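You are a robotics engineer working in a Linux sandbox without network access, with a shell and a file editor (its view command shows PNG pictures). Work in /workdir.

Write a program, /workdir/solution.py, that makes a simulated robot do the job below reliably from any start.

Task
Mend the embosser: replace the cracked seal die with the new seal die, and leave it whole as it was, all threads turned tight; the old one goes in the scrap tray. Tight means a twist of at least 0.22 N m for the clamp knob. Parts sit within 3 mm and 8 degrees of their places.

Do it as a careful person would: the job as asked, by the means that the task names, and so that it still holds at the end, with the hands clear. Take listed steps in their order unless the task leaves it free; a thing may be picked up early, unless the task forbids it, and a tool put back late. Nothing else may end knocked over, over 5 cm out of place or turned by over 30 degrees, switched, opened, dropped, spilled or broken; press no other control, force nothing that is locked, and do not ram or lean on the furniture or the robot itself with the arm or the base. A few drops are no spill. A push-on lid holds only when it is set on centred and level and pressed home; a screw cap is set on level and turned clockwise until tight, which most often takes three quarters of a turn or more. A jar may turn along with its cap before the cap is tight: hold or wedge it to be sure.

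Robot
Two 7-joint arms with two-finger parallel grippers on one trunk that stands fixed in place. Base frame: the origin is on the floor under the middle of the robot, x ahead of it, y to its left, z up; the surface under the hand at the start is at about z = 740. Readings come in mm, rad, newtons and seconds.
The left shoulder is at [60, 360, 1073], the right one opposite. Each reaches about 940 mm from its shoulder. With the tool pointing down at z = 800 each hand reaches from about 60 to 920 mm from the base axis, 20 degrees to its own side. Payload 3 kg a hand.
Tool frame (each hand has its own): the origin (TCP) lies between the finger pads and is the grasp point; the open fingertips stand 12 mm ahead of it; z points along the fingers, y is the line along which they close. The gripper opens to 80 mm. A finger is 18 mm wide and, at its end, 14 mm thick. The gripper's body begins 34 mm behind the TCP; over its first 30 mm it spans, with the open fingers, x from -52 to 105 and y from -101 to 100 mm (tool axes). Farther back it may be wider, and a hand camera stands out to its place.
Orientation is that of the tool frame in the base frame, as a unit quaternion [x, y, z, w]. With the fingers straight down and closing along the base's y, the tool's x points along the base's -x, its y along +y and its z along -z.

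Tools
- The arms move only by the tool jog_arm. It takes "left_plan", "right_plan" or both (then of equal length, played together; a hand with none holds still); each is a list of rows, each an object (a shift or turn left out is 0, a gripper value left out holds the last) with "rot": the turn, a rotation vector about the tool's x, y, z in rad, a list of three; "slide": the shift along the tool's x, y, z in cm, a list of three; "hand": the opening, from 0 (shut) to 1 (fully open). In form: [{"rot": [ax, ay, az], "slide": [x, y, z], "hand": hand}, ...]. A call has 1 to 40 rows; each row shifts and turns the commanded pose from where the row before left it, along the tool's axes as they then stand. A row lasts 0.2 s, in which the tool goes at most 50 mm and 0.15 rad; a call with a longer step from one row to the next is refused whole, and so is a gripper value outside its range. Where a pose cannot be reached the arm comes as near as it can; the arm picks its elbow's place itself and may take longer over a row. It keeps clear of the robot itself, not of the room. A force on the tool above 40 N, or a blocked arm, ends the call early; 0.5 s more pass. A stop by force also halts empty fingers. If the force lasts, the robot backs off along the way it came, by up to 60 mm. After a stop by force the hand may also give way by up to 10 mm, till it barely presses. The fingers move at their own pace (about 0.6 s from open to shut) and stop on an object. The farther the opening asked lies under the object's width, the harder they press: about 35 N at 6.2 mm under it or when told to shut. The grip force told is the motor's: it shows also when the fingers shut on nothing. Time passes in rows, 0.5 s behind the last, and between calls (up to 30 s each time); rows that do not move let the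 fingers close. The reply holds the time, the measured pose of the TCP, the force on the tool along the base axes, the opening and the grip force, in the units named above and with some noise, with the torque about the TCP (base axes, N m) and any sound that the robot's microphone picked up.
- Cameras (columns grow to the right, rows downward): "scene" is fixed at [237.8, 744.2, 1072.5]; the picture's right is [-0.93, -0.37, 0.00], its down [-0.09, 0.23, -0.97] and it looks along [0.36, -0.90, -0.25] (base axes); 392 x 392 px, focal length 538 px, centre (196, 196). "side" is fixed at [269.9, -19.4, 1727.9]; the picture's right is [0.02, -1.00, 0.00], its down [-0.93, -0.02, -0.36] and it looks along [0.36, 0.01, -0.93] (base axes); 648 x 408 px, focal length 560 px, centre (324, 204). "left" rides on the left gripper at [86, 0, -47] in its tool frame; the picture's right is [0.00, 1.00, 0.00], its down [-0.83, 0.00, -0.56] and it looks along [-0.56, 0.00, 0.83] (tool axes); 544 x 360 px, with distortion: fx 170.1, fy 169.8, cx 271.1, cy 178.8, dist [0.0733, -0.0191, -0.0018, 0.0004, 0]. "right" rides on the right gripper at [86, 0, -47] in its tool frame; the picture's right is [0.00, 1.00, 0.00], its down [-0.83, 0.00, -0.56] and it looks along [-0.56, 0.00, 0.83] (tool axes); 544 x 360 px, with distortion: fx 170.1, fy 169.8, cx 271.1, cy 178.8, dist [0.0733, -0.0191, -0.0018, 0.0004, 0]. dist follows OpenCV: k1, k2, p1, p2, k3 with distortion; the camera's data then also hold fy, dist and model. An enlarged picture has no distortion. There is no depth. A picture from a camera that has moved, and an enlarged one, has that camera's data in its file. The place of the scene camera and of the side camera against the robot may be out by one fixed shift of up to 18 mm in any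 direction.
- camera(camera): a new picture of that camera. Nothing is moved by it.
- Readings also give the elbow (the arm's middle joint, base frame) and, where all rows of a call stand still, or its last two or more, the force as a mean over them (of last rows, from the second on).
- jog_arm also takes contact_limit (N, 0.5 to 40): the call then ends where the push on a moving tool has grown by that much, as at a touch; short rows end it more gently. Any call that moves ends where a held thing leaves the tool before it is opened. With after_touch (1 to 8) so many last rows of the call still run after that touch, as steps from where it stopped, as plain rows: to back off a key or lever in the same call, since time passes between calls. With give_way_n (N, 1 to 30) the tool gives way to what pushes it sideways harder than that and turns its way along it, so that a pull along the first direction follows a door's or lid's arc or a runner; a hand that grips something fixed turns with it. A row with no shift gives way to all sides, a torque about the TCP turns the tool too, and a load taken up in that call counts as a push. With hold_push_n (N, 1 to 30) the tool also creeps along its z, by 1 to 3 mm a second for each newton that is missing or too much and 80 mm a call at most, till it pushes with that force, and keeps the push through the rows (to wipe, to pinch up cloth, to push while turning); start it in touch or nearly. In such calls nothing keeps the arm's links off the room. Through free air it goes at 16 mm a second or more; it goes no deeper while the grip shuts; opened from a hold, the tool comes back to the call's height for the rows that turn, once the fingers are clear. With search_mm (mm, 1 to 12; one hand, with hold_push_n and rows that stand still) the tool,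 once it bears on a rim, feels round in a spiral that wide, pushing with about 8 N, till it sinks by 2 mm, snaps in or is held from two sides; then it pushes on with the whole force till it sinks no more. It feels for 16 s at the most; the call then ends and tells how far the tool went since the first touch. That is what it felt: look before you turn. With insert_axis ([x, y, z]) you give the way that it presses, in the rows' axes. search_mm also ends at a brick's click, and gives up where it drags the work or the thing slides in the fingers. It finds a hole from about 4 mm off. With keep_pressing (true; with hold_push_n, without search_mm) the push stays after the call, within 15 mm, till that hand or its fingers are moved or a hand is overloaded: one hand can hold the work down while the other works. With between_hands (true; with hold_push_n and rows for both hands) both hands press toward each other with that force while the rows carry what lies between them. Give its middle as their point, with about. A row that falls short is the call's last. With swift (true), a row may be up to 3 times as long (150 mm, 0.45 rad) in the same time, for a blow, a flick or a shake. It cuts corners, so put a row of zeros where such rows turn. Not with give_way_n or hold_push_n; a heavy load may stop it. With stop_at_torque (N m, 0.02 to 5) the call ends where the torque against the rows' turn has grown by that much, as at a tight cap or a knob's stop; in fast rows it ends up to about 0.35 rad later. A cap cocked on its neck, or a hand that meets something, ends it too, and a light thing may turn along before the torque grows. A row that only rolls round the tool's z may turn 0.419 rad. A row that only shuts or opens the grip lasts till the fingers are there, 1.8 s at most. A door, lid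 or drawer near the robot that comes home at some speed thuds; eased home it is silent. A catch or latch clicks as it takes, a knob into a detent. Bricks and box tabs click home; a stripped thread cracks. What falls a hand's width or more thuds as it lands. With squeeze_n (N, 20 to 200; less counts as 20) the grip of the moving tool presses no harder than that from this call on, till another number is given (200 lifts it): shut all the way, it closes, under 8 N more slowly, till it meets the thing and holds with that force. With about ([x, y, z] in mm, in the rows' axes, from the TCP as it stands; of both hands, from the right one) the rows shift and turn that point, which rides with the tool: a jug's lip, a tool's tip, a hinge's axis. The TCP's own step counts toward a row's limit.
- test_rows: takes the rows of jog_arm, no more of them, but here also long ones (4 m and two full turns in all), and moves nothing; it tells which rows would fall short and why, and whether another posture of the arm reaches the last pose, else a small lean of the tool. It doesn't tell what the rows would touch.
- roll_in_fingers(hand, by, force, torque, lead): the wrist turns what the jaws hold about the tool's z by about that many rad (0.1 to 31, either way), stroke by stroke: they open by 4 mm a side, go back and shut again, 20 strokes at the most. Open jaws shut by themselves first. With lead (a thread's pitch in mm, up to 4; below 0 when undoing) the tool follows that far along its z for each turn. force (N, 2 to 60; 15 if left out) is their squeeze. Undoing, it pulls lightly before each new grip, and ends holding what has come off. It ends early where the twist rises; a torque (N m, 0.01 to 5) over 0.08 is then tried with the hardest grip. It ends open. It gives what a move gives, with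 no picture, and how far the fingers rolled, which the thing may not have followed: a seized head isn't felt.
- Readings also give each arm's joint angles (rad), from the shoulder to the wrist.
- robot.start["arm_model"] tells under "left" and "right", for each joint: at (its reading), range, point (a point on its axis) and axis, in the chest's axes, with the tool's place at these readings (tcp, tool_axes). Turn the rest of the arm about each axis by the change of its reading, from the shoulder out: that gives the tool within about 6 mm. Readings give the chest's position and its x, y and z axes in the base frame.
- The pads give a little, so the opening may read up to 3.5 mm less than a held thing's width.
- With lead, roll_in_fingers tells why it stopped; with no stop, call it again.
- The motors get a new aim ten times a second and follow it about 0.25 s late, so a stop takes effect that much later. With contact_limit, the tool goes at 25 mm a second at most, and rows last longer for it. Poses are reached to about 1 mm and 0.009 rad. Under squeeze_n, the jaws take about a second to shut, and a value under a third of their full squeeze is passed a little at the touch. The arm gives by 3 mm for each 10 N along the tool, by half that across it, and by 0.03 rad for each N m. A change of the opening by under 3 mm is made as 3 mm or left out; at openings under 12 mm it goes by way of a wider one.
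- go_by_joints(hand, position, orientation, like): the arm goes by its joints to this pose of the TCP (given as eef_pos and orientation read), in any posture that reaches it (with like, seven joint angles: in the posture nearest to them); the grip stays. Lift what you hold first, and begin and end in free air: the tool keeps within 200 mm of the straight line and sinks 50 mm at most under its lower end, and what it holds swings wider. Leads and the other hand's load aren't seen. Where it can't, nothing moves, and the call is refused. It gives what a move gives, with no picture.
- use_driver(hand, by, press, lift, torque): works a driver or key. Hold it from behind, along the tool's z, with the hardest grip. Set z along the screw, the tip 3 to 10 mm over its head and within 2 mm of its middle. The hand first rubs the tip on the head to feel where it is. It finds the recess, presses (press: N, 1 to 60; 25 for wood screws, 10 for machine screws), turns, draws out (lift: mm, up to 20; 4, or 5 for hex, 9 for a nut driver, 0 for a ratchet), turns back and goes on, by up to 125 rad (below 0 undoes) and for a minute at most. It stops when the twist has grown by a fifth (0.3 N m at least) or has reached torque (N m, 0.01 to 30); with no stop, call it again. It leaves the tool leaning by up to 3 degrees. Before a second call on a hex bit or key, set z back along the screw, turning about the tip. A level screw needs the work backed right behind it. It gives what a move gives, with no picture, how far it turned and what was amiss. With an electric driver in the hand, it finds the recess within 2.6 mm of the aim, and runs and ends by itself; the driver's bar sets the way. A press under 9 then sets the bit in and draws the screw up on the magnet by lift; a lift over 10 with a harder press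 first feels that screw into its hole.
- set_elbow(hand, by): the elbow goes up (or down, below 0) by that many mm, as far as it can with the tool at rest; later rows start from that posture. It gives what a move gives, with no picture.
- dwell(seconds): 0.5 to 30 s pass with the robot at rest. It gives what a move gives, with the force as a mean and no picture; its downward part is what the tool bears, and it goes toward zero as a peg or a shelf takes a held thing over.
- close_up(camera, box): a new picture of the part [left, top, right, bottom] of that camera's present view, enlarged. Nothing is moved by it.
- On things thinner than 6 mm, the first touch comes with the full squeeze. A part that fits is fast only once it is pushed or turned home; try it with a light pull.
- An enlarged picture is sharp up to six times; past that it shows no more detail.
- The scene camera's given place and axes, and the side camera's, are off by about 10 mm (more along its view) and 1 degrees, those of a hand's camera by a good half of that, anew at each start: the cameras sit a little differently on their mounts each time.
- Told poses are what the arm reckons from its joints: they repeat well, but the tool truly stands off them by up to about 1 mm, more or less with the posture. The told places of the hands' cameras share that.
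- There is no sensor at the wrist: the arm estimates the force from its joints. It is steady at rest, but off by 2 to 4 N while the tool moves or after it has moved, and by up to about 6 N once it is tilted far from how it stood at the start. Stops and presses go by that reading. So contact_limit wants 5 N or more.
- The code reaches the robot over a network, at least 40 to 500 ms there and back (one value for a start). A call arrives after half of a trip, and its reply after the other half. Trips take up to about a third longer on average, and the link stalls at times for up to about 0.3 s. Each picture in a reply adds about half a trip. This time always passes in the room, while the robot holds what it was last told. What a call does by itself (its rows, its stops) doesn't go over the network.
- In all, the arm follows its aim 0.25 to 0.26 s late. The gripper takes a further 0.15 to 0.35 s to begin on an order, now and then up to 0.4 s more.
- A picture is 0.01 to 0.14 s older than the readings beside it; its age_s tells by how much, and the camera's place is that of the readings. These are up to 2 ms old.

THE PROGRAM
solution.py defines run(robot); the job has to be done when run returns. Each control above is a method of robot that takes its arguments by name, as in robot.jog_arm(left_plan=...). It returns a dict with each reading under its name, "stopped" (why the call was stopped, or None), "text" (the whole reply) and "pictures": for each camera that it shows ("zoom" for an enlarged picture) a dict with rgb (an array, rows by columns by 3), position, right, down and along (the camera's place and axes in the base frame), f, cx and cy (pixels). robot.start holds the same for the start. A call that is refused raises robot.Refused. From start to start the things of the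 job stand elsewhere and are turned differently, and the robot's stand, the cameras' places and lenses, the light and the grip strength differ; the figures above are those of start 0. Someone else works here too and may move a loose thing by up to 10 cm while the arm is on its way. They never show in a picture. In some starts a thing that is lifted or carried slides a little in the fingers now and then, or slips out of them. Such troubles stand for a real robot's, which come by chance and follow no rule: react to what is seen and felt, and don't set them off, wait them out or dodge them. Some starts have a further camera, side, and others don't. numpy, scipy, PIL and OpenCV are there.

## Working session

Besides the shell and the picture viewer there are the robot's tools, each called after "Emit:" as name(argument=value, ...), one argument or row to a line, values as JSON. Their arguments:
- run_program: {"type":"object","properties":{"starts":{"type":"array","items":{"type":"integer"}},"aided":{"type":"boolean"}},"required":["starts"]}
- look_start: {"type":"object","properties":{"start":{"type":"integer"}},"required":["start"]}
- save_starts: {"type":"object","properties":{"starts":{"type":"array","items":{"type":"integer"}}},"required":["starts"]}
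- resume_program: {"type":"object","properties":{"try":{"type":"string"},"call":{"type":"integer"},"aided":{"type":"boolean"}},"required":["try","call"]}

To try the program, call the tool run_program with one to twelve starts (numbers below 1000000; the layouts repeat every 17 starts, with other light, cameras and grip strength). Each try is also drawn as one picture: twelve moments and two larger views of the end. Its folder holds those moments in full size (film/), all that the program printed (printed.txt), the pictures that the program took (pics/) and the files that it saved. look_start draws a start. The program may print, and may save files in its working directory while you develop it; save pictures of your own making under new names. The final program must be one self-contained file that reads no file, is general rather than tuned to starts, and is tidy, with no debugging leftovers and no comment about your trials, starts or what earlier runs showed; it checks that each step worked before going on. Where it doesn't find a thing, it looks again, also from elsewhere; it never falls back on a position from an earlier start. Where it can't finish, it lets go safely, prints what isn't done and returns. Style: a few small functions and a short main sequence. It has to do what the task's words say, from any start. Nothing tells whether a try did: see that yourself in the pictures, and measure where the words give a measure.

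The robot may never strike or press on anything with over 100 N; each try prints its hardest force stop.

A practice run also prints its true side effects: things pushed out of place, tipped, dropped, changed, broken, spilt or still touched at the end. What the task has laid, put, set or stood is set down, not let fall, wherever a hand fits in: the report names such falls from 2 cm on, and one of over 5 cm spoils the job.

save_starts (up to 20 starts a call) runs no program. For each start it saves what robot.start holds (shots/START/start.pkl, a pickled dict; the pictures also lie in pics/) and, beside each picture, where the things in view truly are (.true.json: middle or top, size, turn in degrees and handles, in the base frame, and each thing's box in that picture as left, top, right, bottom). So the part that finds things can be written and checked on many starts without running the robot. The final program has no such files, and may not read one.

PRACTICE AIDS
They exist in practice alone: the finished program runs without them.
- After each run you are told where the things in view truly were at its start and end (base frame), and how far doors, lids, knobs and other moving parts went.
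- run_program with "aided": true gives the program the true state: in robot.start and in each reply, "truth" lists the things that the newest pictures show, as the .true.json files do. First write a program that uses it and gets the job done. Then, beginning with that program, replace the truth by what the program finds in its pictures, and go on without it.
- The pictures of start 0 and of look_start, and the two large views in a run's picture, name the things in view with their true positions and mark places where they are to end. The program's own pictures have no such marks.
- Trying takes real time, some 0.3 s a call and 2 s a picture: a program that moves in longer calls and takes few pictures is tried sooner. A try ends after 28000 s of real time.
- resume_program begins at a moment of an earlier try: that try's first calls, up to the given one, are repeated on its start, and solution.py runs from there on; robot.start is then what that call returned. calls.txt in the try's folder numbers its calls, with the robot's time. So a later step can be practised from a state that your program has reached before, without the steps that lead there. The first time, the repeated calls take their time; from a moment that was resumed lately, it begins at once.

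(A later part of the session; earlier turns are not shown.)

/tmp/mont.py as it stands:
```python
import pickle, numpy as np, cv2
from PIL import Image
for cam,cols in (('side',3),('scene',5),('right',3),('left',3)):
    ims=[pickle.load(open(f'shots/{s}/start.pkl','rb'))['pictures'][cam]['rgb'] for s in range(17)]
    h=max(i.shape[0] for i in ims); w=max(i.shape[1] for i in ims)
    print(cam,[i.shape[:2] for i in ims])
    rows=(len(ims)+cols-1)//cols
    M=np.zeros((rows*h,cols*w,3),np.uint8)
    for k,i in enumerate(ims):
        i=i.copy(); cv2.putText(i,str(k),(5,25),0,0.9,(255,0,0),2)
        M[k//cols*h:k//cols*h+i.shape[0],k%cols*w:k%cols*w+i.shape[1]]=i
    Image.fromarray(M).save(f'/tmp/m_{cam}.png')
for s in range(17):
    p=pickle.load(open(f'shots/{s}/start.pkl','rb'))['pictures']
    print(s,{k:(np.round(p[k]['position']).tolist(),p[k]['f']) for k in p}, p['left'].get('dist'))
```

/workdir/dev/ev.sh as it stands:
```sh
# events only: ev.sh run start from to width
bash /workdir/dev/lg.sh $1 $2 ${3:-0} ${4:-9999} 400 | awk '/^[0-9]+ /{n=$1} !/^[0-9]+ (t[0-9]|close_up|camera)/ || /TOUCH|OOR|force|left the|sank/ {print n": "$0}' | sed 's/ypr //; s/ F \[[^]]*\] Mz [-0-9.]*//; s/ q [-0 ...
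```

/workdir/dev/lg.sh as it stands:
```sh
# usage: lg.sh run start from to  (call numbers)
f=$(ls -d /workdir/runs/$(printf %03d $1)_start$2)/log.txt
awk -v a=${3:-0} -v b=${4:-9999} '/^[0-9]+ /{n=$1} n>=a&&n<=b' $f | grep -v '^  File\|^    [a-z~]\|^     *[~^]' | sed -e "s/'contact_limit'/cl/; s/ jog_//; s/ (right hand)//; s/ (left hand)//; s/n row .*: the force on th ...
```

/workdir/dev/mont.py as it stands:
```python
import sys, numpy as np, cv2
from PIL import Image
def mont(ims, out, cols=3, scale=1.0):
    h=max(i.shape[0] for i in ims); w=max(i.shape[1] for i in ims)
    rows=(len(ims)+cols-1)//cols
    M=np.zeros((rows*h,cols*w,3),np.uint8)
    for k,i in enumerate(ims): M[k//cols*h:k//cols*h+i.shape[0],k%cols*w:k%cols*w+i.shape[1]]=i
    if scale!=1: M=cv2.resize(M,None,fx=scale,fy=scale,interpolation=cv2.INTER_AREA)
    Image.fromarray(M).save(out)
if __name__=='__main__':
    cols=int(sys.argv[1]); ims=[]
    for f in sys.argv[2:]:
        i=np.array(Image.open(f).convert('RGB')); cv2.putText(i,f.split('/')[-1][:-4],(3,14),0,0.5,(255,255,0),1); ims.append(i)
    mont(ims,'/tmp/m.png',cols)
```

```bash
cd /workdir && echo == 16; bash dev/ev.sh 31 16 0 75 230 | grep -v 'FIT\|engraving' | cut -c1-200 | head -22; echo == 11;  bash dev/lg.sh 31 11 0 9999 200 | grep -B12 -A8 'met something' | grep -v close_up; echo == 14; bash dev/lg.sh 31 14 0 9999 220 | grep -B8 -A3 'passed its limit'
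```

```text
== 16
1:  spot base 7 [0.91] base at [619.2 54.1 740. ] [0. 0. 0.] ERR [-10.8 4.1 0. ] 0.0 1.0s
1:  spot tray 7 [0.99] tray at [615.4 340. 740. ] [0. 0. 0.] ERR [-9.6 10. 0. ] 0.0 0.1s
1:  spot new die 7 [0.94] new die at [535.2 -72.6 740. ] [60. 0. 0.] ERR [-12.7 2.8 0. ] -160.0 0.1s
2:  route knob table -> table right grip w35 grasp yaw -0 lean 0 goal [ 650. -100. 740.] yaw -0 lean 0 0.3s
5:  spot base 7 [0.8] base at [632. 48.4 740. ] [0. 0. 0.] ERR [ 2. -1.6 0. ] 0.0 0.8s
12:  spot new die 7 [0.61 0.61 0.61 0.83 0.97] new die at [548.2 -76.4 740. ] [-150. 0. 0.] ERR [ 0.2 -1. 0. ] -10.0 0.1s
12:  spot tray 0 [0] 0.0s
12:  calibrate right [] base at [629.4 49.6 740. ] [ 0.2 -0. -0. ] ERR [-0.6 -0.4 -0. ] 0.2 [-1.2 1.5 0.2] [ 0.51 0.47 -0.05] 1.8s
12:  route knob table -> table right grip w35 grasp yaw 180 lean 0 goal [440. -10. 740.] yaw 0 lean 0 0.1s
17: 17 roll t96 r {'by': -31 'lead': -1.25 'force': 30} [670.0 49.7 852.3] yaw -116 op 53.8 0.0 ['fingers rolled: -13.282' 'strokes: 6']
18: 18 roll t161 r {'by': -31 'lead': -1.25 'force': 30} [670.0 49.7 854.7] yaw -116 op 53.8 0.0 ['fingers rolled: -12.566' 'strokes: 5']
19: 19 roll t224 r {'by': -31 'lead': -1.25 'force': 30} [669.7 49.8 863.0] yaw -116 op 34.8 26.5 it has come off its thread and is still held ['fingers rolled: -12.566' 'strokes: 5']
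21:  route knob table -> table right grip w35 grasp yaw 180 lean 0 goal [440. -10. 740.] yaw 0 lean 0 0.1s
25:  load [1.0 1.0 1.0] EXPECT knob at [440.3 -9.8 759.6] [ 0.4 -0.2 -0.1] ERR [0.3 0.2 1.6] -0.1 
30:  measure True [1.0] knob at [439.4 -9.9 740. ] [ 0.4 0. -0. ] ERR [ 0.4 -0.9 0. ] -0.1 0.1s
30:  route head table -> table right grip w28 grasp yaw 180 lean 0 goal [ 561. -220. 740.] yaw 0 lean 0 0.1s
30:  route head table -> table right grip w28 grasp yaw 180 lean 0 goal [ 561. -220. 740.] yaw 0 lean 0 0.1s
38:  route head table -> table right grip w28 grasp yaw 180 lean 0 goal [ 561. -220. 740.] yaw 0 lean 0 0.1s
42:  load [0.82 0.8 0.77] EXPECT head at [ 560.8 -220.3 760. ] [-0.2 -0. 0.1] ERR [-0.2 -0.3 -0. ] -0.2 
47:  measure True [0.86] head at [ 560.8 -219.5 740. ] [-0.1 -0. 0. ] ERR [-0.2 -0.5 0. ] -0.1 0.1s
47:  route old die tray -> tray left grip w41 grasp yaw -0 lean 0 goal [615. 340. 744.] yaw -30 lean 0 0.3s
58: >>> Trying again: the embosser's outline does not fit the pictures
== 11
36 t239 r 8 {cl: 7} [735.7 -101.7 821.6] yaw 179 F [0.6 -0.6 1.0] Mz 0.05 op 39.2 0.1 q 0.0 0.9 0.5 -2.5 
37 t240 r 1 [736.2 -100.9 821.4] yaw 179 F [-1.9 -1.1 2.3] Mz 0.09 op 28.1 41.1 q 0.0 0.9 0.5 -2.5 
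38 t244 r 13 [736.7 -100.2 896.5] yaw 179 F [1.7 -0.7 -5.5] Mz -0.06 op 28.1 40.7 q -0.0 0.8 0.5 -2.5 
 route head table -> table right grip w28 grasp yaw 180 lean 0 goal [ 501. -100. 740.] yaw -0 lean 0 0.1s
39 t245 r 1 [736.4 -101.3 899.9] yaw 179 F [0.6 0.8 -5.2] Mz -0.16 op 28.1 41.0 q -0.0 0.8 0.5 -2.5 
40 t247 r 10 [506.5 -100.5 900.2] yaw 179 F [2.4 -0.6 -4.8] Mz 0.02 op 28.1 40.9 q -0.2 0.2 0.7 -2.4 
41 t248 r 4 [505.5 -99.0 801.3] yaw 180 F [0.7 -0.4 -3.5] Mz -0.11 op 28.1 40.8 q -0.1 0.5 0.5 -2.2 
 load [0.78 0.82 0.81] EXPECT head at [500.2 -99. 759.9] ypr [ 0.1 -0.1 0. ] ERR [ 1.2 -1. -0.1] 0.1 
 FIT head at [501. -98.8 760. ] ypr [-1.2 -0.5 -0.3] ERR [ 2. -0.8 0. ] -1.2
43 t250 r 2 [507.1 -101.1 790.1] yaw -180 F [-0.8 -1.5 6.5] Mz -0.09 op 27.8 41.0 q -0.1 0.5 0.5 -2.2 
44 t251 r 4 {cl: 6} [506.9 -101.2 790.1] yaw -180 F [1.2 -1.2 -1.9] Mz -0.01 op 27.8 41.3 q -0.1 0.5 0.5 -2.2 TOUCH 
>>> Trying again: the head met something on the way down
 route head table -> table right grip w28 grasp yaw -179 lean 0 goal [531. 170. 740.] yaw -0 lean 0 0.1s
45 t252 r 3 [506.4 -100.9 859.3] yaw -180 F [1.1 -0.2 -5.7] Mz -0.01 op 27.8 41.1 q -0.2 0.4 0.7 -2.3 
46 t255 r 11 [536.0 169.3 859.4] yaw -179 F [0.6 -1.5 -5.2] Mz 0.05 op 27.8 40.8 q 0.4 0.9 0.6 -2.0 
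47 t256 r 3 [535.6 170.4 801.5] yaw -179 F [0.3 -0.7 -3.4] Mz 0.02 op 27.8 40.5 q 0.4 1.0 0.5 -2.0 
 load [0.63 0.8 0.36] EXPECT head at [530.6 170.7 760.3] ypr [-0.2 0.1 -0.1] ERR [ 1.6 -0.3 9.3] -1.2 
 FIT head at [530.6 170. 751.8] ypr [ 0.5 1. -0.4] ERR [ 1.6 -1. 0.8] -0.5
49 t257 r 1 [535.6 169.3 795.5] yaw -180 F [0.3 -1.7 -3.8] Mz -0.09 op 27.8 40.9 q 0.4 1.0 0.5 -2.0 
== 14
 spot new die 7 [0.22 0.22 0.21 0.8 0.96] new die at [ 519.3 -130.9 740. ] ypr [-150. 0. 0.] ERR [-0.1 1.5 0. ] 16.0 0.1s
 spot tray 0 [0] 0.0s
 calibrate right [] base at [6.303e+02 1.000e-01 7.400e+02] ypr [-0.4 -0. 0. ] ERR [0.3 0.1 0. ] -0.4 [ 6. 0.2 -1.3] [ 0.61 0.08 -0.14] 1.9s
 route knob table -> table right grip w35 grasp yaw 135 lean 0 goal [530. 140. 740.] yaw -0 lean 0 0.1s
13 t18 r 1 [662.5 -14.6 900.1] yaw 166 F [-1.3 -2.1 1.0] Mz 0.05 op 46.1 0.0 q -0.0 0.8 0.7 -2.1 
14 t19 r 2 [669.8 0.4 883.6] yaw 157 F [-1.8 0.2 0.7] Mz 0.03 op 46.1 0.1 q 0.0 0.8 0.6 -1.9 
15 t20 r 1 [671.6 -0.5 871.5] yaw 157 F [2.0 -1.3 2.2] Mz 0.04 op 46.1 0.1 q 0.1 0.8 0.6 -1.9 
16 t22 r 8 {cl: 7} [669.5 0.5 848.9] yaw 157 F [0.5 -0.4 2.4] Mz 0.1 op 46.1 0.0 q 0.1 0.9 0.6 -1.9 
17 roll t49 r {'by': -31 'lead': -1.25 'force': 30} [670.3 -0.5 850.1] yaw 67 F [0.8 -0.6 -1.3] Mz -0.22 op 34.8 21.7 q 0.3 0.8 0.3 -0.5 on the tool passed its limit at 40 N (the readings are from after the stop) ['finge
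18 roll t117 r {'by': -31 'lead': -1.25 'force': 30} [670.4 -0.4 852.8] yaw -111 F [-1.0 -1.5 0.8] Mz -0.13 op 54.0 0.1 q -0.0 0.9 0.8 -3.4 ['fingers rolled: -15.708' 'strokes: 6']
19 roll t179 r {'by': -31 'lead': -1.25 'force': 30} [670.5 -0.6 855.7] yaw -111 F [-0.6 0.1 0.2] Mz -0.02 op 54.0 0.0 q -0.0 0.9 0.7 -3.4 ['fingers rolled: -12.566' 'strokes: 5']
20 roll t211 r {'by': -31 'lead': -1.25 'force': 30} [670.3 -0.1 861.6] yaw -121 F [-0.2 0.3 -0.6] Mz -0.07 op 35.0 30.4 q -0.0 0.9 0.7 -3.3 it has come off its thread and is still held ['fingers rolled: -6.109' 'strokes
```

```bash
cd /workdir && echo == 15; bash dev/ev.sh 31 15 20 160 230 | grep -v 'FIT\|engraving' | cut -c1-170 | head -44
```

```text
== 15
21:  route knob table -> table right grip w35 grasp yaw -0 lean 0 goal [500. 80. 740.] yaw 0 lean 0 0.1s
26: !!!!! TEST DROP knob table t 0.83 [531. 57. 829.] lean 4
27: >>> Trying again: test drop of the knob on the way to the table
31:  spot knob 35 [0.87] knob at [645.4 129.1 757.3] [-45. -90. 0.] MID [635.3 139.2 757.3] lean 90 TRUE [639.0 136.0 758.0] yaw -149.0 tilt 90 (n31) 4.4s
33:  spot knob 35 [0.84] knob at [650.3 131.7 757.3] [-45. -90. 0.] MID [640.2 141.8 757.3] lean 90 TRUE [639.0 136.0 758.0] yaw -149.0 tilt 90 (n33) 3.7s
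39:  examine True [0.82 0.82 0.82 0.82 0.81 0.81 0.44 0.44 'of 35'] knob at [644.8 125.7 757. ] [-139.6 89.6 99.5] MID [636.6 137.2 757. ] lean 90 TRUE [639.0 136.0 758.0
39:  route knob table -> table right grip w35 grasp yaw -0 lean 105 goal [ 548. -250. 757.] yaw 0 lean 90 0.3s
39:  route knob table -> table right grip w35 grasp yaw -0 lean 105 goal [ 548. -250. 757.] yaw 0 lean 90 0.2s
43:  measure True [0.63] knob at [644.6 125.6 757. ] [-139.6 89.6 99.5] MID [636.3 137.1 757. ] lean 90 TRUE [639.0 136.0 758.0] yaw -149.0 tilt 90 (n43) 0.1s
47:  route knob table -> table right grip w35 grasp yaw -0 lean 105 goal [ 548. -250. 757.] yaw 0 lean 90 0.1s
48: 48 t280 r 6 [639.5 138.8 791.3] yaw 121 op 0.0 26.6 stopped in row 1: the held thing left the tool 
48: >>> Trying again: the knob slipped out of the fingers
52:  spot knob 35 [0.88] knob at [628.2 141.7 757.3] [-105. -90. 0.] MID [632.3 153.8 757.3] lean 90 TRUE [631.0 151.0 758.0] yaw 163.0 tilt 90 (n52) 4.7s
58:  examine True [0.79 0.79 0.79 0.79 0.79 0.78 0.78 0.78 'of 35'] knob at [627.2 139.9 756.5] [118.3 86.6 44.9] MID [631.8 152.1 757.2] lean 88 TRUE [631.0 151.0 758.0]
58:  route knob table -> table left grip w37 grasp yaw 174 lean 88 goal [440. 8. 757.] yaw 90 lean 90 0.4s
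69:  spot new die 0 [0.17 0.17 0.18 0.75 0] 0.0s
69:  spot tray 7 [0.75] tray at [624.6 233.6 740. ] [0. 0. 0.] ERR [-0.4 0.6 0. ] 0.0 0.1s
69:  calibrate left [] base at [629.8 -49.8 740. ] [-0.1 -0. -0. ] ERR [-0.2 0.2 -0. ] -0.1 [-3.3 2.7 4.7] [ 0.81 -0.14 0.21] 1.1s
69:  route knob table -> table left grip w31 grasp yaw -11 lean 88 goal [428. 20. 757.] yaw -0 lean 90 0.3s
73:  measure True [0.87] knob at [627.9 139.8 756.5] [118.5 86.6 44.9] MID [632.4 152. 757.2] lean 88 TRUE [631.0 151.0 758.0] yaw 163.0 tilt 90 (n73) 0.1s
77:  route knob table -> table left grip w27 grasp yaw -10 lean 88 goal [500. 68. 757.] yaw 90 lean 90 0.1s
81:  load [0.77 0.25 0.73] EXPECT knob at [499.2 67.8 777.9] [ 46.2 89.8 -43.5] MID [499.3 79.7 778. ] lean 90 TRUE [498.0 79.0 778.0] yaw -156.0 tilt 93 (n81) 
87:  spot knob 0 [0.68] 5.3s
90:  spot knob 0 [0.63] 4.4s
92:  spot knob 0 [0.71] 7.5s
94:  spot knob 0 [0.64] 4.2s
96:  spot knob 0 [0.63] 4.5s
100:  spot knob 0 [0] 2.2s
102:  spot knob 0 [0.62] 4.3s
104:  spot knob 0 [0.75] 3.7s
106:  spot knob 0 [0.62] 3.6s
110:  spot knob 0 [0.63] 3.9s
112:  spot knob 35 [0.74] knob at [815.2 205.5 757.3] [-90. -90. 0.] MID [815.2 217.4 757.3] lean 90 TRUE [499.0 81.0 758.0] yaw -176.0 tilt 90 (n112) 6.8s
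114:  spot knob 0 [0] 0.2s
117:  spot knob 0 [0.63] 4.4s
119:  spot knob 0 [0.72] 5.9s
121:  spot knob 0 [0.64] 4.4s
123:  spot knob 0 [0.63] 4.4s
127:  spot knob 0 [0] 2.4s
129:  spot knob 0 [0.63] 4.5s
131:  spot knob 0 [0.76] 2.4s
133:  spot knob 0 [0.63] 3.7s
137:  spot knob 0 [0.63] 4.0s
139:  spot knob 0 [0.7] 7.6s
```

```bash
cd /workdir && bash dev/lg.sh 31 16 48 122 170 | grep -v '^[0-9]* t' | head -50; python3 dev/ld.py 31_16 $(bash dev/lg.sh 31 16 48 70 | grep 'close_up' | cut -d' ' -f1 | head -6); grep -c "roll.*passed its limit" runs/0[12]*/log.txt runs/031*/log.txt | grep -v ':0'
```

```text
51 camera left < calibrate g
52 close_up left < calibrate g
54 close_up left < calibrate g
56 close_up left < calibrate g
58 close_up left < calibrate g
>>> Trying again: the embosser's outline does not fit the pictures
 route old die tray -> tray left grip w41 grasp yaw -0 lean 0 goal [615. 340. 744.] yaw -30 lean 0 0.2s
61 camera left < calibrate g
62 close_up left < calibrate g
64 close_up left < calibrate g
66 close_up left < calibrate g
68 close_up left < calibrate g
>>> Trying again: the embosser's outline does not fit the pictures
 route old die tray -> tray left grip w41 grasp yaw -0 lean 0 goal [615. 340. 744.] yaw -30 lean 0 0.2s
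71 camera left < calibrate g
72 close_up left < calibrate g
74 close_up left < calibrate g
76 close_up left < calibrate g
78 close_up left < calibrate g
>>> Trying again: the embosser's outline does not fit the pictures
 route old die tray -> tray left grip w41 grasp yaw -0 lean 0 goal [615. 340. 744.] yaw -30 lean 0 0.2s
81 camera left < calibrate g
82 close_up left < calibrate g
84 close_up left < calibrate g
86 close_up left < calibrate g
88 close_up left < calibrate g
>>> Trying again: the embosser's outline does not fit the pictures
 route old die tray -> tray left grip w41 grasp yaw -0 lean 0 goal [615. 340. 744.] yaw -30 lean 0 0.2s
91 camera left < calibrate g
92 close_up left < calibrate g
94 close_up left < calibrate g
96 close_up left < calibrate g
98 close_up left < calibrate g
>>> Trying again: the embosser's outline does not fit the pictures
 route old die tray -> tray left grip w41 grasp yaw -0 lean 0 goal [615. 340. 744.] yaw -30 lean 0 0.2s
101 camera left < calibrate g
102 close_up left < calibrate g
104 close_up left < calibrate g
106 close_up left < calibrate g
108 close_up left < calibrate g
 spot new die 0 [0.87 0.43 0.38 0.38 0.32 0.18 0.13 0.12 'of 25'] 0.0s
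 spot tray 7 [0.8] tray at [626. 336.1 740. ] ypr [0. 0. 0.] ERR [1. 6.1 0. ] 0.0 0.2s
 calibrate left [] base at [630.1 50. 740. ] ypr [-0.2 -0. -0. ] ERR [ 0.1 0. -0. ] -0.2 [-6.7 4.6 11.5] [-0.5 -0.39 0.14] 1.1s
110 camera left < locate pick
 spot tray 7 [0.93] tray at [626.9 329.5 740. ] ypr [0. 0. 0.] ERR [ 1.9 -0.5 0. ] 0.0 0.3s
111 close_up left < measure g
 measure True [0.99 0.99 0.98] tray at [625.7 330.1 740. ] ypr [-0.1 0. -0. ] ERR [0.7 0.1 0. ] -0.1 0.1s
 route old die tray -> tray left grip w41 grasp yaw 45 lean 0 goal [626. 330. 744.] yaw -60 lean 0 0.3s
 route old die tray -> tray left grip w41 grasp yaw 45 lean 0 goal [626. 330. 744.] yaw -60 lean 0 0.0s
!!!!! TEST DROP old die tray t 0.00 [593. 51. 813.] lean 10
runs/014_start0/log.txt:1
runs/026_start1/log.txt:1
runs/031_start14/log.txt:1
```

View /tmp/m.png

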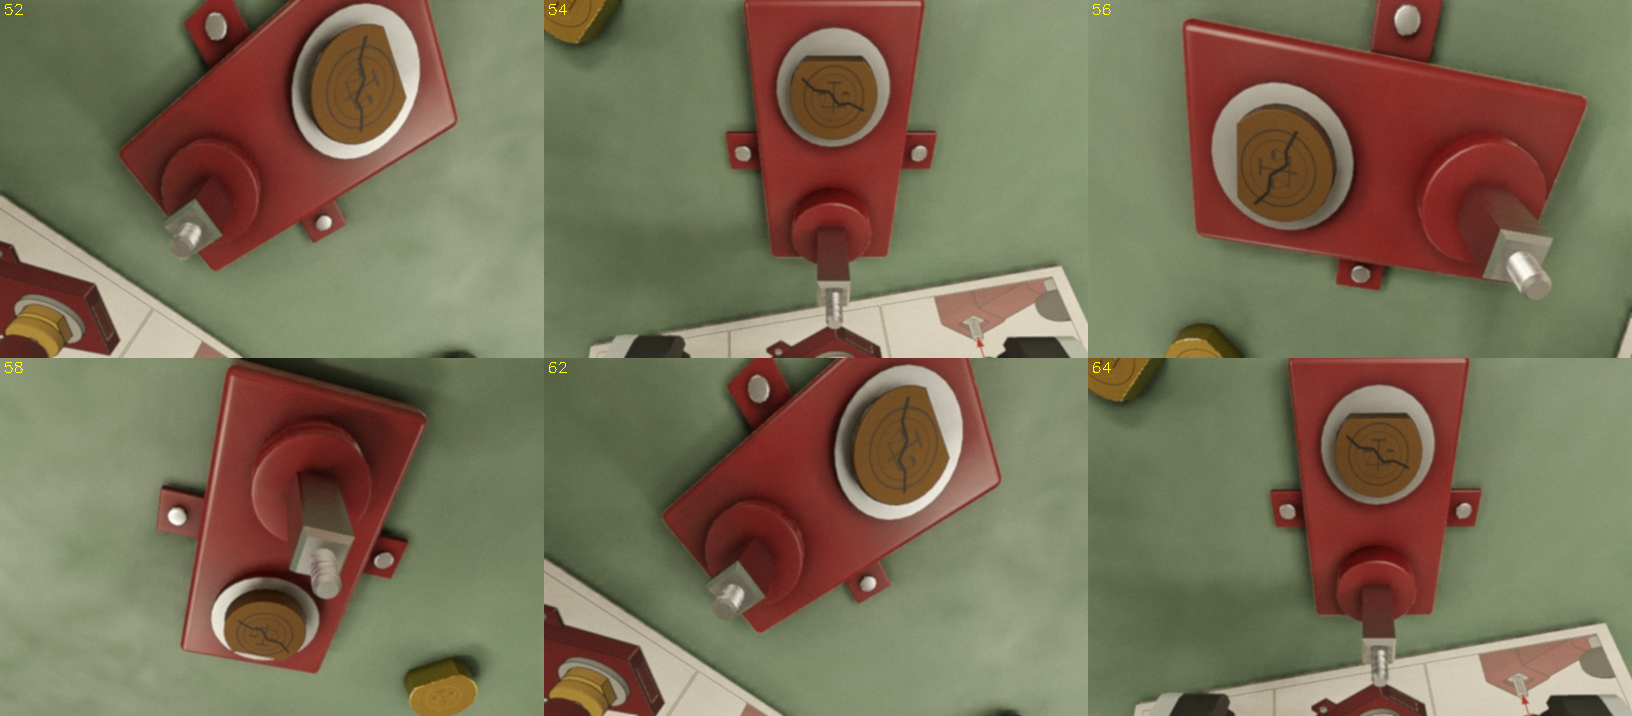

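```bash
cd /workdir && ls dev && wc -l dev/*.py && cat dev/a_geom.py dev/b_vision.py
```

```text
a_geom.py
b_vision.py
build.sh
c_move.py
clean.py
col.py
d_task.py
dims.py
dims2.py
e1.py
e2.py
e3.py
e4.py
e5.py
e6.py
e7.py
e8.py
ev.sh
feat.py
ld.py
lg.sh
lib0.py
mont.py
sub.py
t_exam.py
t_hand.py
t_ov.py
t_plan.py
t_plan2.py
t_spot.py
t_survey.py
t_tone.py
v1
y_drop.py
z_dev.py
   194 dev/a_geom.py
   188 dev/b_vision.py
   220 dev/c_move.py
  1092 dev/clean.py
    21 dev/col.py
   490 dev/d_task.py
    86 dev/dims.py
    88 dev/dims2.py
    14 dev/e1.py
    14 dev/e2.py
    26 dev/e3.py
    20 dev/e4.py
    28 dev/e5.py
    11 dev/e6.py
    23 dev/e7.py
    15 dev/e8.py
    16 dev/feat.py
    38 dev/ld.py
    52 dev/lib0.py
    14 dev/mont.py
     6 dev/sub.py
    25 dev/t_exam.py
    26 dev/t_hand.py
     8 dev/t_ov.py
    46 dev/t_plan.py
    20 dev/t_plan2.py
    30 dev/t_spot.py
    20 dev/t_survey.py
    20 dev/t_tone.py
    30 dev/y_drop.py
    81 dev/z_dev.py
  2962 total
"""Mend the embosser: knob off, head off, cracked die to the tray, new die in, head on, knob tight.

Things are found with the hand cameras by fitting their outlines. Lengths are in mm, angles in rad,
and poses are 4 x 4 matrices in the base frame.
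"""
from collections import namedtuple
from contextlib import suppress
from functools import cache
from itertools import product

import cv2
import numpy as np
from numpy.linalg import inv, norm
from scipy.ndimage import map_coordinates
from scipy.spatial import ConvexHull
from scipy.spatial.transform import Rotation

TABLE_Z = 740.0
SIDE = {"left": 1, "right": -1}
DOWN = np.diag([-1.0, 1.0, -1.0, 1.0])
QUARTER = np.pi / 2
THREAD_PITCH, THREAD_LENGTH, TIGHT_TORQUE = 1.25, 7.0, 0.35
TRIES = 12


class Mishap(Exception):
    """A step did not work; it may be tried again."""


class Failure(Exception):
    """A step cannot be done."""


# ---------------------------------------------------------------- poses

def rigid(shift, turn):
    pose = np.eye(4)
    pose[:3, :3], pose[:3, 3] = turn.as_matrix(), shift
    return pose


def frame(x=0.0, y=0.0, z=0.0, yaw=0.0, tilt=0.0, roll=0.0):
    return rigid([x, y, z], Rotation.from_euler("ZYX", [yaw, tilt, roll]))


def screw(six):
    return rigid(six[:3], Rotation.from_rotvec(six[3:]))


def apply(pose, points):
    return points @ pose[:3, :3].T + pose[:3, 3]


def raised(pose, by):
    pose = pose.copy()
    pose[2, 3] += by
    return pose


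def wrap(angle):
    return (angle + np.pi) % (2 * np.pi) - np.pi


def heading(pose):
    return np.arctan2(-pose[0, 1], pose[1, 1])


def lean(pose):
    """The angle between the pose's z axis and straight up."""
    return np.arccos(np.clip(pose[2, 2], -1, 1))


def apart(a, b):
    """Distance and angle between two poses."""
    return norm(a[:3, 3] - b[:3, 3]), Rotation.from_matrix(a[:3, :3].T @ b[:3, :3]).magnitude()


def turns(count):
    return np.arange(count) * 2 * np.pi / count


# ---------------------------------------------------------------- shapes: lists of (corners of a convex solid, colour)

TABLE, RED, BRASS, BRONZE, BLACK, GREY, STEEL, FACE = range(8)


def disc(radius, x=0.0, y=0.0, corners=24):
    angles = turns(corners) + np.pi / corners
    return np.c_[x + radius * np.cos(angles), y + radius * np.sin(angles)]


def oblong(half_x, half_y, x=0.0, cut=0.0):
    return np.array([[x + i * (half_x - a), j * (half_y - cut + a)] for i, j, a in product((-1, 1), (-1, 1), (0, cut))])


def prism(outline, *heights):
    return np.vstack([np.c_[outline, np.full(len(outline), z)] for z in heights])


def chamfered(outline, height, by):
    inner = outline - by * np.sign(outline - outline.mean(0))
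    return np.r_[prism(outline, by, height - by), prism(inner, 0, height)]


def placed(shape, pose):
    return [(apply(pose, corners), colour) for corners, colour in shape]


def corners_of(shape):
    return np.vstack([corners for corners, _ in shape])


def middle(points):
    return (points.min(0) + points.max(0)) / 2


def along(polygon, sides, step):
    """Evenly spaced points on a closed polygon whose sides have these lengths, and the side of each."""
    way = np.r_[0, np.cumsum(sides)]
    steps = np.arange(step / 2, way[-1], step)
    points = [np.interp(steps, way, np.r_[axis, axis[0]]) for axis in polygon.T]
    return np.array(points).T, np.searchsorted(way, steps) - 1


def rims(shape):
    """Points along the level edges of an upright shape."""
    points = []
    for corners, _ in shape:
        for z in np.unique(corners[:, 2]):
            level = corners[corners[:, 2] == z]
            level = level[ConvexHull(level[:, :2]).vertices]
            points.append(along(level, norm(np.roll(level, -1, 0) - level, axis=1), 8)[0])
    return np.vstack(points)


def hovering(points, solids):
    """How far the lowest of the points is above the table or the solids under it."""
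    floor = np.full(len(points), TABLE_Z)
    for corners, _ in solids:
        sides = ConvexHull(corners[:, :2]).equations
        over = (points[:, :2] @ sides[:, :2].T + sides[:, 2] < 0).all(1)
        floor[over] = np.maximum(floor[over], corners[:, 2].max())
    return (points[:, 2] - floor).min()


DIE, DIE_HEIGHT, ENGRAVED_RING = np.maximum(disc(20.7, corners=48), [-15.8, -np.inf]), 15.2, 14.3
DOME = np.vstack([prism(disc(17.9 * np.cos(a), -40), 71.8 + 9.2 * np.sin(a)) for a in np.linspace(-1.4, 1.4, 11)])
# The first solid of each shape is the one that is looked for in a wide view.
SHAPES = {
    "base": [(chamfered(oblong(76.8, 41.4, -2.6, 2.4), 19.6, 2.4), RED),
             (prism(oblong(11.8, 63.7), 0, 3.7), RED),
             (prism(disc(5.3, 0, 54), 6.9), STEEL), (prism(disc(5.3, 0, -54), 6.9), STEEL),
             (prism(disc(28.7, -40), 25.3), STEEL),
             (prism(disc(22.6, 40), 20, 40), RED),
             (prism(oblong(8.05, 8.05, 40), 40, 64, 85.5), STEEL), (prism(disc(4.1, 40), 87, 103), STEEL)],
    "head": [(DOME, BLACK),
             (prism(disc(20.1, -40), 0, 9), BRASS),
             (prism(oblong(24, 13.6), 22.2, 47.1), RED),
             (chamfered(oblong(17.6, 17.6, 40, 1.8), 49.2, 1.8), RED),
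             (prism(oblong(8.05, 8.05, 40), 49.3), BLACK),
             (prism(disc(17.6, -40), 17.7, 51), RED)],
    "knob": [(np.vstack([prism(disc(radius, corners=8), z)
                         for radius, z in ((12.3, 6), (18.7, 9.3), (18.7, 22.6), (17.4, 23.8))]), BLACK),
             (prism(disc(12.3, corners=8), 0, 6), BLACK)],
    "old die": [(prism(DIE, 5.2, DIE_HEIGHT), BRONZE), (prism(DIE, 0, 5.2), BRONZE)],
    "new die": [(prism(DIE, 5.2, DIE_HEIGHT - 0.1), BRASS), (prism(DIE, 0, 5.2), BRASS), (prism(DIE, DIE_HEIGHT), FACE)],
    "tray": [(prism(oblong(50.1, 65.1, cut=6.5), 0, 26.6), GREY)],
}
RIMS = {name: rims(shape) for name, shape in SHAPES.items()}
HOME = {"old die": frame(-40, 0, 20), "new die": frame(-40, 0, 20), "head": frame(0, 0, 40),
        "knob": frame(40, 0, 90, np.pi / 8)}

# The ways in which a part can lie, as (quarter turns from upright, attitude).
UPRIGHT, UPSIDE_DOWN = (0, frame()), (2, frame(tilt=np.pi))
ON_EDGE = [(1, frame(tilt=-QUARTER)), (1.2, frame(tilt=QUARTER))]
RESTS = {"old die": [UPRIGHT, *ON_EDGE], "new die": [UPRIGHT, *ON_EDGE, UPSIDE_DOWN],
         "knob": [UPRIGHT, *ON_EDGE, (1.4, frame(tilt=1.0)), UPSIDE_DOWN],
         "head": [UPRIGHT, (1, frame(roll=QUARTER)), (1, frame(roll=-QUARTER))]}

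# The fingers close on a centre, with the TCP that far back from it. A part's first grip is the one for fitting it.
Grip = namedtuple("Grip", "width centre back yaws roll", defaults=[None, 0, (), 0])
DIE_GRIPS = [Grip(41, (0, 0, 7.6), 11.4, [yaw for yaw in turns(24) if abs(np.cos(yaw)) > 0.7]),
             Grip(41, (0, 0, 7.6), 13.5, [0, np.pi]), Grip(36.5, (2.5, 0, 7.6), 11.4, [-QUARTER, QUARTER])]
GRIPS = {"old die": DIE_GRIPS, "new die": DIE_GRIPS,
         "knob": [Grip(35, (0, 0, 16), 3, turns(8)), Grip(35, (0, 0, 16), 10.5, turns(8))],
         "head": [Grip(28, (6, 0, 35), 7, [np.pi]), Grip(28, (6, 0, 35), 9, [0]),
                  Grip(25, (4, 0, 34.6), 3, [0, np.pi], QUARTER)]}
DOME_GRIP = Grip(36, (-40, 0, 71.8), 4, [-QUARTER, QUARTER])


def standing(name, attitude, z=TABLE_Z):
    """The pose that has the thing's middle over the origin and its lowest point at this height."""
    points = apply(attitude, RIMS[name])
    return frame(*-middle(points)[:2], z - points[:, 2].min()) @ attitude


# ---------------------------------------------------------------- seeing

# For each colour: the mix of tones that drops across its edge.
EDGE_WEIGHTS = np.array([[0, 0, 0], [1, 0, 0], [0, 1, 0], [0, 1, 0], [0, 0, -0.6], [1.2, -1.2, 0], [-1, 0, 0], [0, 0, 0.6]])
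# How well a drawn colour (row) agrees with a seen one (column).
ALIKE = np.float32([[1, 0, 0, 0, 0.3, 0], [0, 1, 0, 0.5, 0, 0], [0, 0, 1, 0.3, 0, 0], [0, 0.3, 0, 1, 0.5, 0],
                    [0, 0, 0, 0, 1, 0.8], [0, 0, 0, 0, 0.7, 1], [0, 0, 0, 0, 0.5, 1], [0, 0, 1, 0.3, 0, 0]])


class View:
    """A hand camera's picture as tones (red, yellow, light), its geometry, and the screen of other solids in it."""

    def __init__(self, picture, mount, screen=()):
        rgb, f, self.screen = picture["rgb"], picture["f"], list(screen)
        self.f, self.centre, self.mount = f, np.array([picture["cx"], picture["cy"]]) - 0.5, mount
        self.told = rigid(picture["position"], Rotation.from_matrix(
            np.array([picture["right"], picture["down"], picture["along"]]).T))
        if "dist" in picture:
            lens = np.array([[f, 0, picture["cx"]], [0, picture["fy"], picture["cy"]], [0, 0, 1]])
            plain = np.array([[f, 0, picture["cx"]], [0, f, picture["cy"]], [0, 0, 1]])
            maps = cv2.initUndistortRectifyMap(lens, np.array(picture["dist"], float), None, plain,
                                               rgb.shape[1::-1], cv2.CV_32FC1)
            rgb = cv2.remap(rgb, *maps, cv2.INTER_LINEAR, borderMode=cv2.BORDER_REPLICATE)
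        r, g, b = np.moveaxis(cv2.GaussianBlur(rgb.astype(np.float32), (0, 0), 1.0) + 8, 2, 0)
        self.tones = np.log([r / g, g / b, r + g + b])
        self.size = np.array(rgb.shape[1::-1])

    def camera(self):
        return self.told @ screw(self.mount)

    def depth(self, points):
        return apply(inv(self.camera()), points)[..., 2]

    def pixels(self, points):
        seen = apply(inv(self.camera()), points)
        return seen[..., :2] / np.maximum(seen[..., 2:], 5) * self.f + self.centre

    def ground(self, pixel, z):
        """The point at height z that is seen at this pixel."""
        camera = self.camera()
        ray = camera[:3, :3] @ np.r_[(pixel - self.centre) / self.f, 1]
        return camera[:3, 3] + ray * (z - camera[2, 3]) / min(ray[2], -1e-3)

    def sample(self, pixels):
        return np.array([map_coordinates(tone, pixels.T[::-1], order=1, mode="nearest").T for tone in self.tones])

    def colours(self):
        """Each pixel's colour, judged against the green table; for wide pictures."""
        green = self.tones[1] - self.tones[0]
        table = (green > 0.15) & (green < 0.55) & (self.tones[0] < 0.03)
        red, yellow, light = self.tones - np.median(self.tones[:, table], axis=1)[:, None, None]
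        return np.select([(yellow > 0.22) & (yellow > red + 0.05), (yellow > 0.15) & (red > 0.25), red > 0.42,
                          light < np.where(red - yellow > 0.04, -0.6, -1.3), red - yellow > 0.16],
                         [BRASS, BRONZE, RED, BLACK, GREY], TABLE)


def paint(view, shape, corner=(0, 0), size=None):
    """Draw the solids from the lowest up: an image of their indices, with -1 for the background."""
    canvas = np.full((view.size if size is None else size)[::-1], -1, np.int16)
    for index in np.argsort([corners[:, 2].max() for corners, _ in shape], kind="stable"):
        hull = cv2.convexHull(np.round((view.pixels(shape[index][0]) - corner) * 16).astype(np.int32))
        cv2.fillConvexPoly(canvas, hull, int(index), shift=4)
    return canvas


def match(view, agreement, shape, window):
    """Slide the drawn shape, with a band of background round it, over the window: best agreement and pixel shift."""
    pixels = view.pixels(corners_of(shape))
    band = int(np.clip(np.ptp(pixels, axis=0).min() / 6, 3, 10))
    corner = np.floor(pixels.min(0)).astype(int) - band - 1
    size = np.ceil(pixels.max(0)).astype(int) + band + 2 - corner
    if size.max() > 500:
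        return 0.0, np.zeros(2)
    drawn = np.array([colour for _, colour in shape] + [TABLE])[paint(view, shape, corner, size)]
    body = drawn != TABLE
    rim = cv2.dilate(body.astype(np.uint8), cv2.getStructuringElement(cv2.MORPH_ELLIPSE, (2 * band + 1,) * 2)) > body
    weight = 0.6 * body / max(body.sum(), 1) + 0.4 * rim / max(rim.sum(), 1)
    shift = np.float32([[1, 0, window - corner[0]], [0, 1, window - corner[1]]])
    score = sum(cv2.matchTemplate(cv2.warpAffine(agreement[colour], shift, tuple(size + 2 * window)),
                                  np.float32(weight * (drawn == colour)), cv2.TM_CCORR) for colour in np.unique(drawn))
    _, best, _, where = cv2.minMaxLoc(score)
    return best, np.array(where) - window


def recognise(view, shape, rests, allowed, others):
    """Try the shape in each resting pose on each new blob of its first colour: (agreement, pose), the best first."""
    colours, (anchor, colour), found = view.colours(), shape[0], []
    known = np.array([solid[1] for solid in view.screen + others] + [TABLE])[paint(view, view.screen + others)]
    agreement = ALIKE[:, colours]
    agreement[:, (known != TABLE) & (ALIKE[known, colours] > 0.6)] *= 0.4
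    agreement[TABLE, known != TABLE] = 1
    _, _, stats, centres = cv2.connectedComponentsWithStats(np.uint8(agreement[colour] > 0.75))
    for (stat, pixel), rest in product([blob for blob in zip(stats[1:], centres[1:]) if blob[0][4] > 15], rests):
        centre = apply(rest, middle(anchor))
        place = view.ground(pixel, centre[2])
        pose = frame(*(place - centre)) @ rest
        full = np.prod(np.ptp(anchor[:, :2], axis=0) * view.f / view.depth(place))
        if 0.15 * full < stat[4] < 5 * full and allowed(pose):
            for window in (int(stat[2:4].max() / 3) + 3, 3):
                score, shift = match(view, agreement, placed(shape, pose), window)
                place = view.ground(view.pixels(place) + shift, place[2])
                pose = frame(*(place - centre)) @ rest
            found.append((score, pose))
    return sorted((guess for guess in found if allowed(guess[1])), key=lambda guess: -guess[0])


def outline(view, shape):
    """Points where the shape's solids meet another colour in the view, with outward normals and colours."""
    solids = shape + view.screen
    canvas, found = paint(view, solids), []
    colours = np.array([colour for _, colour in solids] + [TABLE])
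    tops = np.array([corners[:, 2].max() for corners, _ in solids] + [-np.inf])
    for index, (corners, colour) in enumerate(shape):
        hull = corners[cv2.convexHull(np.float32(view.pixels(corners)), returnPoints=False)[:, 0]]
        sides = view.pixels(np.roll(hull, -1, 0)) - view.pixels(hull)
        points, side = along(hull, norm(sides, axis=1), 5)
        normals = sides[side, ::-1] * [1, -1]
        normals /= norm(normals, axis=1, keepdims=True)
        pixels = view.pixels(points)
        inner, outer = (canvas[tuple(np.clip(np.round(pixels + d * normals), 0, view.size - 1).astype(int).T[::-1])]
                        for d in (-3, 3))
        keep = ((pixels > 6) & (pixels < view.size - 7)).all(1) & (inner == index)
        keep &= (colours[outer] != colour) & (tops[outer] <= tops[index])
        kinds = np.where((colour == FACE) & (colours[outer] != BRASS), BRASS, colour)
        found.append((points[keep], normals[keep], kinds[keep]))
    return [np.concatenate(column) for column in zip(*found)]


def edges(view, shape, reach):
    """For each outline point the strongest edge of its colour within reach: points, normals, pixels, seen."""
    points, normals, colours = outline(view, shape)
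    span = np.ceil(reach * view.f / view.depth(corners_of(shape).mean(0)).clip(40)) + 2
    across = np.arange(-span, span + 0.1, 0.5)
    lines = view.pixels(points)[:, None] + across[:, None] * normals[:, None]
    profile = np.einsum("cnk,nc->nk", view.sample(lines), EDGE_WEIGHTS[colours])
    drop = (profile[:, :-4] - profile[:, 4:]) * (1 - 0.5 * (across[2:-2] / span) ** 2)
    best = drop.argmax(1)
    return points, normals, lines[np.arange(len(points)), best + 2], drop.max(1) > 0.06


def fit(views, shape, pose, spread, reaches=(6, 5, 4, 3, 2, 1.5, 1.2), mount=None):
    """Pull the shape's outline onto the edges: the share of the outline that is then seen, and the pose.

    spread tells how freely the shape may shift and turn along the base's axes. With mount, the views'
    camera mount is corrected as well.
    """
    spread = np.r_[spread, [] if mount is None else [5, 5, 8, 0.01, 0.01, 0.01]]
    pivot = frame(*apply(pose, middle(corners_of(shape))))

    def moved(x):
        if mount is not None:
            mount[:] = (x * spread)[6:]
        return pivot @ screw((x * spread)[:6]) @ inv(pivot) @ pose

    def misses(x):
        now = moved(x)
        return np.concatenate([((view.pixels(apply(now, points)) - pixels) * normals).sum(1)[seen]
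                               * view.depth(now[:3, 3]).clip(60) / view.f
                               for view, points, normals, pixels, seen in marks])

    x = np.zeros(len(spread))
    for reach in reaches:
        now, marks = moved(x), []
        for view in views:
            points, *rest = edges(view, placed(shape, now), reach)
            marks.append((view, apply(inv(now), points), *rest))
        miss = misses(x)
        slopes = np.array([misses(x + 1e-3 * step) - miss for step in np.eye(len(x))]).T * 1e3
        step = np.zeros_like(x)
        for _ in range(6):
            weighted = slopes.T / (1 + ((miss + slopes @ step) * 4 / reach) ** 2)
            step = -np.linalg.solve(weighted @ slopes + np.eye(len(x)), weighted @ miss + x)
        x = x + step
    return np.sum(abs(misses(x)) < 0.8) / max(sum(len(mark[1]) for mark in marks), 40), moved(x)


def best_fit(views, shape, guesses, *options):
    return max((fit(views, shape, guess, *options) for guess in guesses), key=lambda found: found[0])


def engraving(views, die):
    """How clearly the seal's dark ring shows on the top of a die at this pose: over 0 if it does, 0 if out of view."""
    rings = apply(die, np.array([prism(disc(ENGRAVED_RING + off), DIE_HEIGHT) for off in np.arange(-2, 2.1, 0.25)]))
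    sights = [(view, apply(inv(die), view.camera()[:3, 3])) for view in views]
    lights = [view.sample(view.pixels(rings))[2] for view, eye in sights if eye[2] > 0.35 * norm(eye)]
    return max((np.median(np.median(light, axis=0) - light.min(0)) - 0.07 for light in lights), default=0)
```

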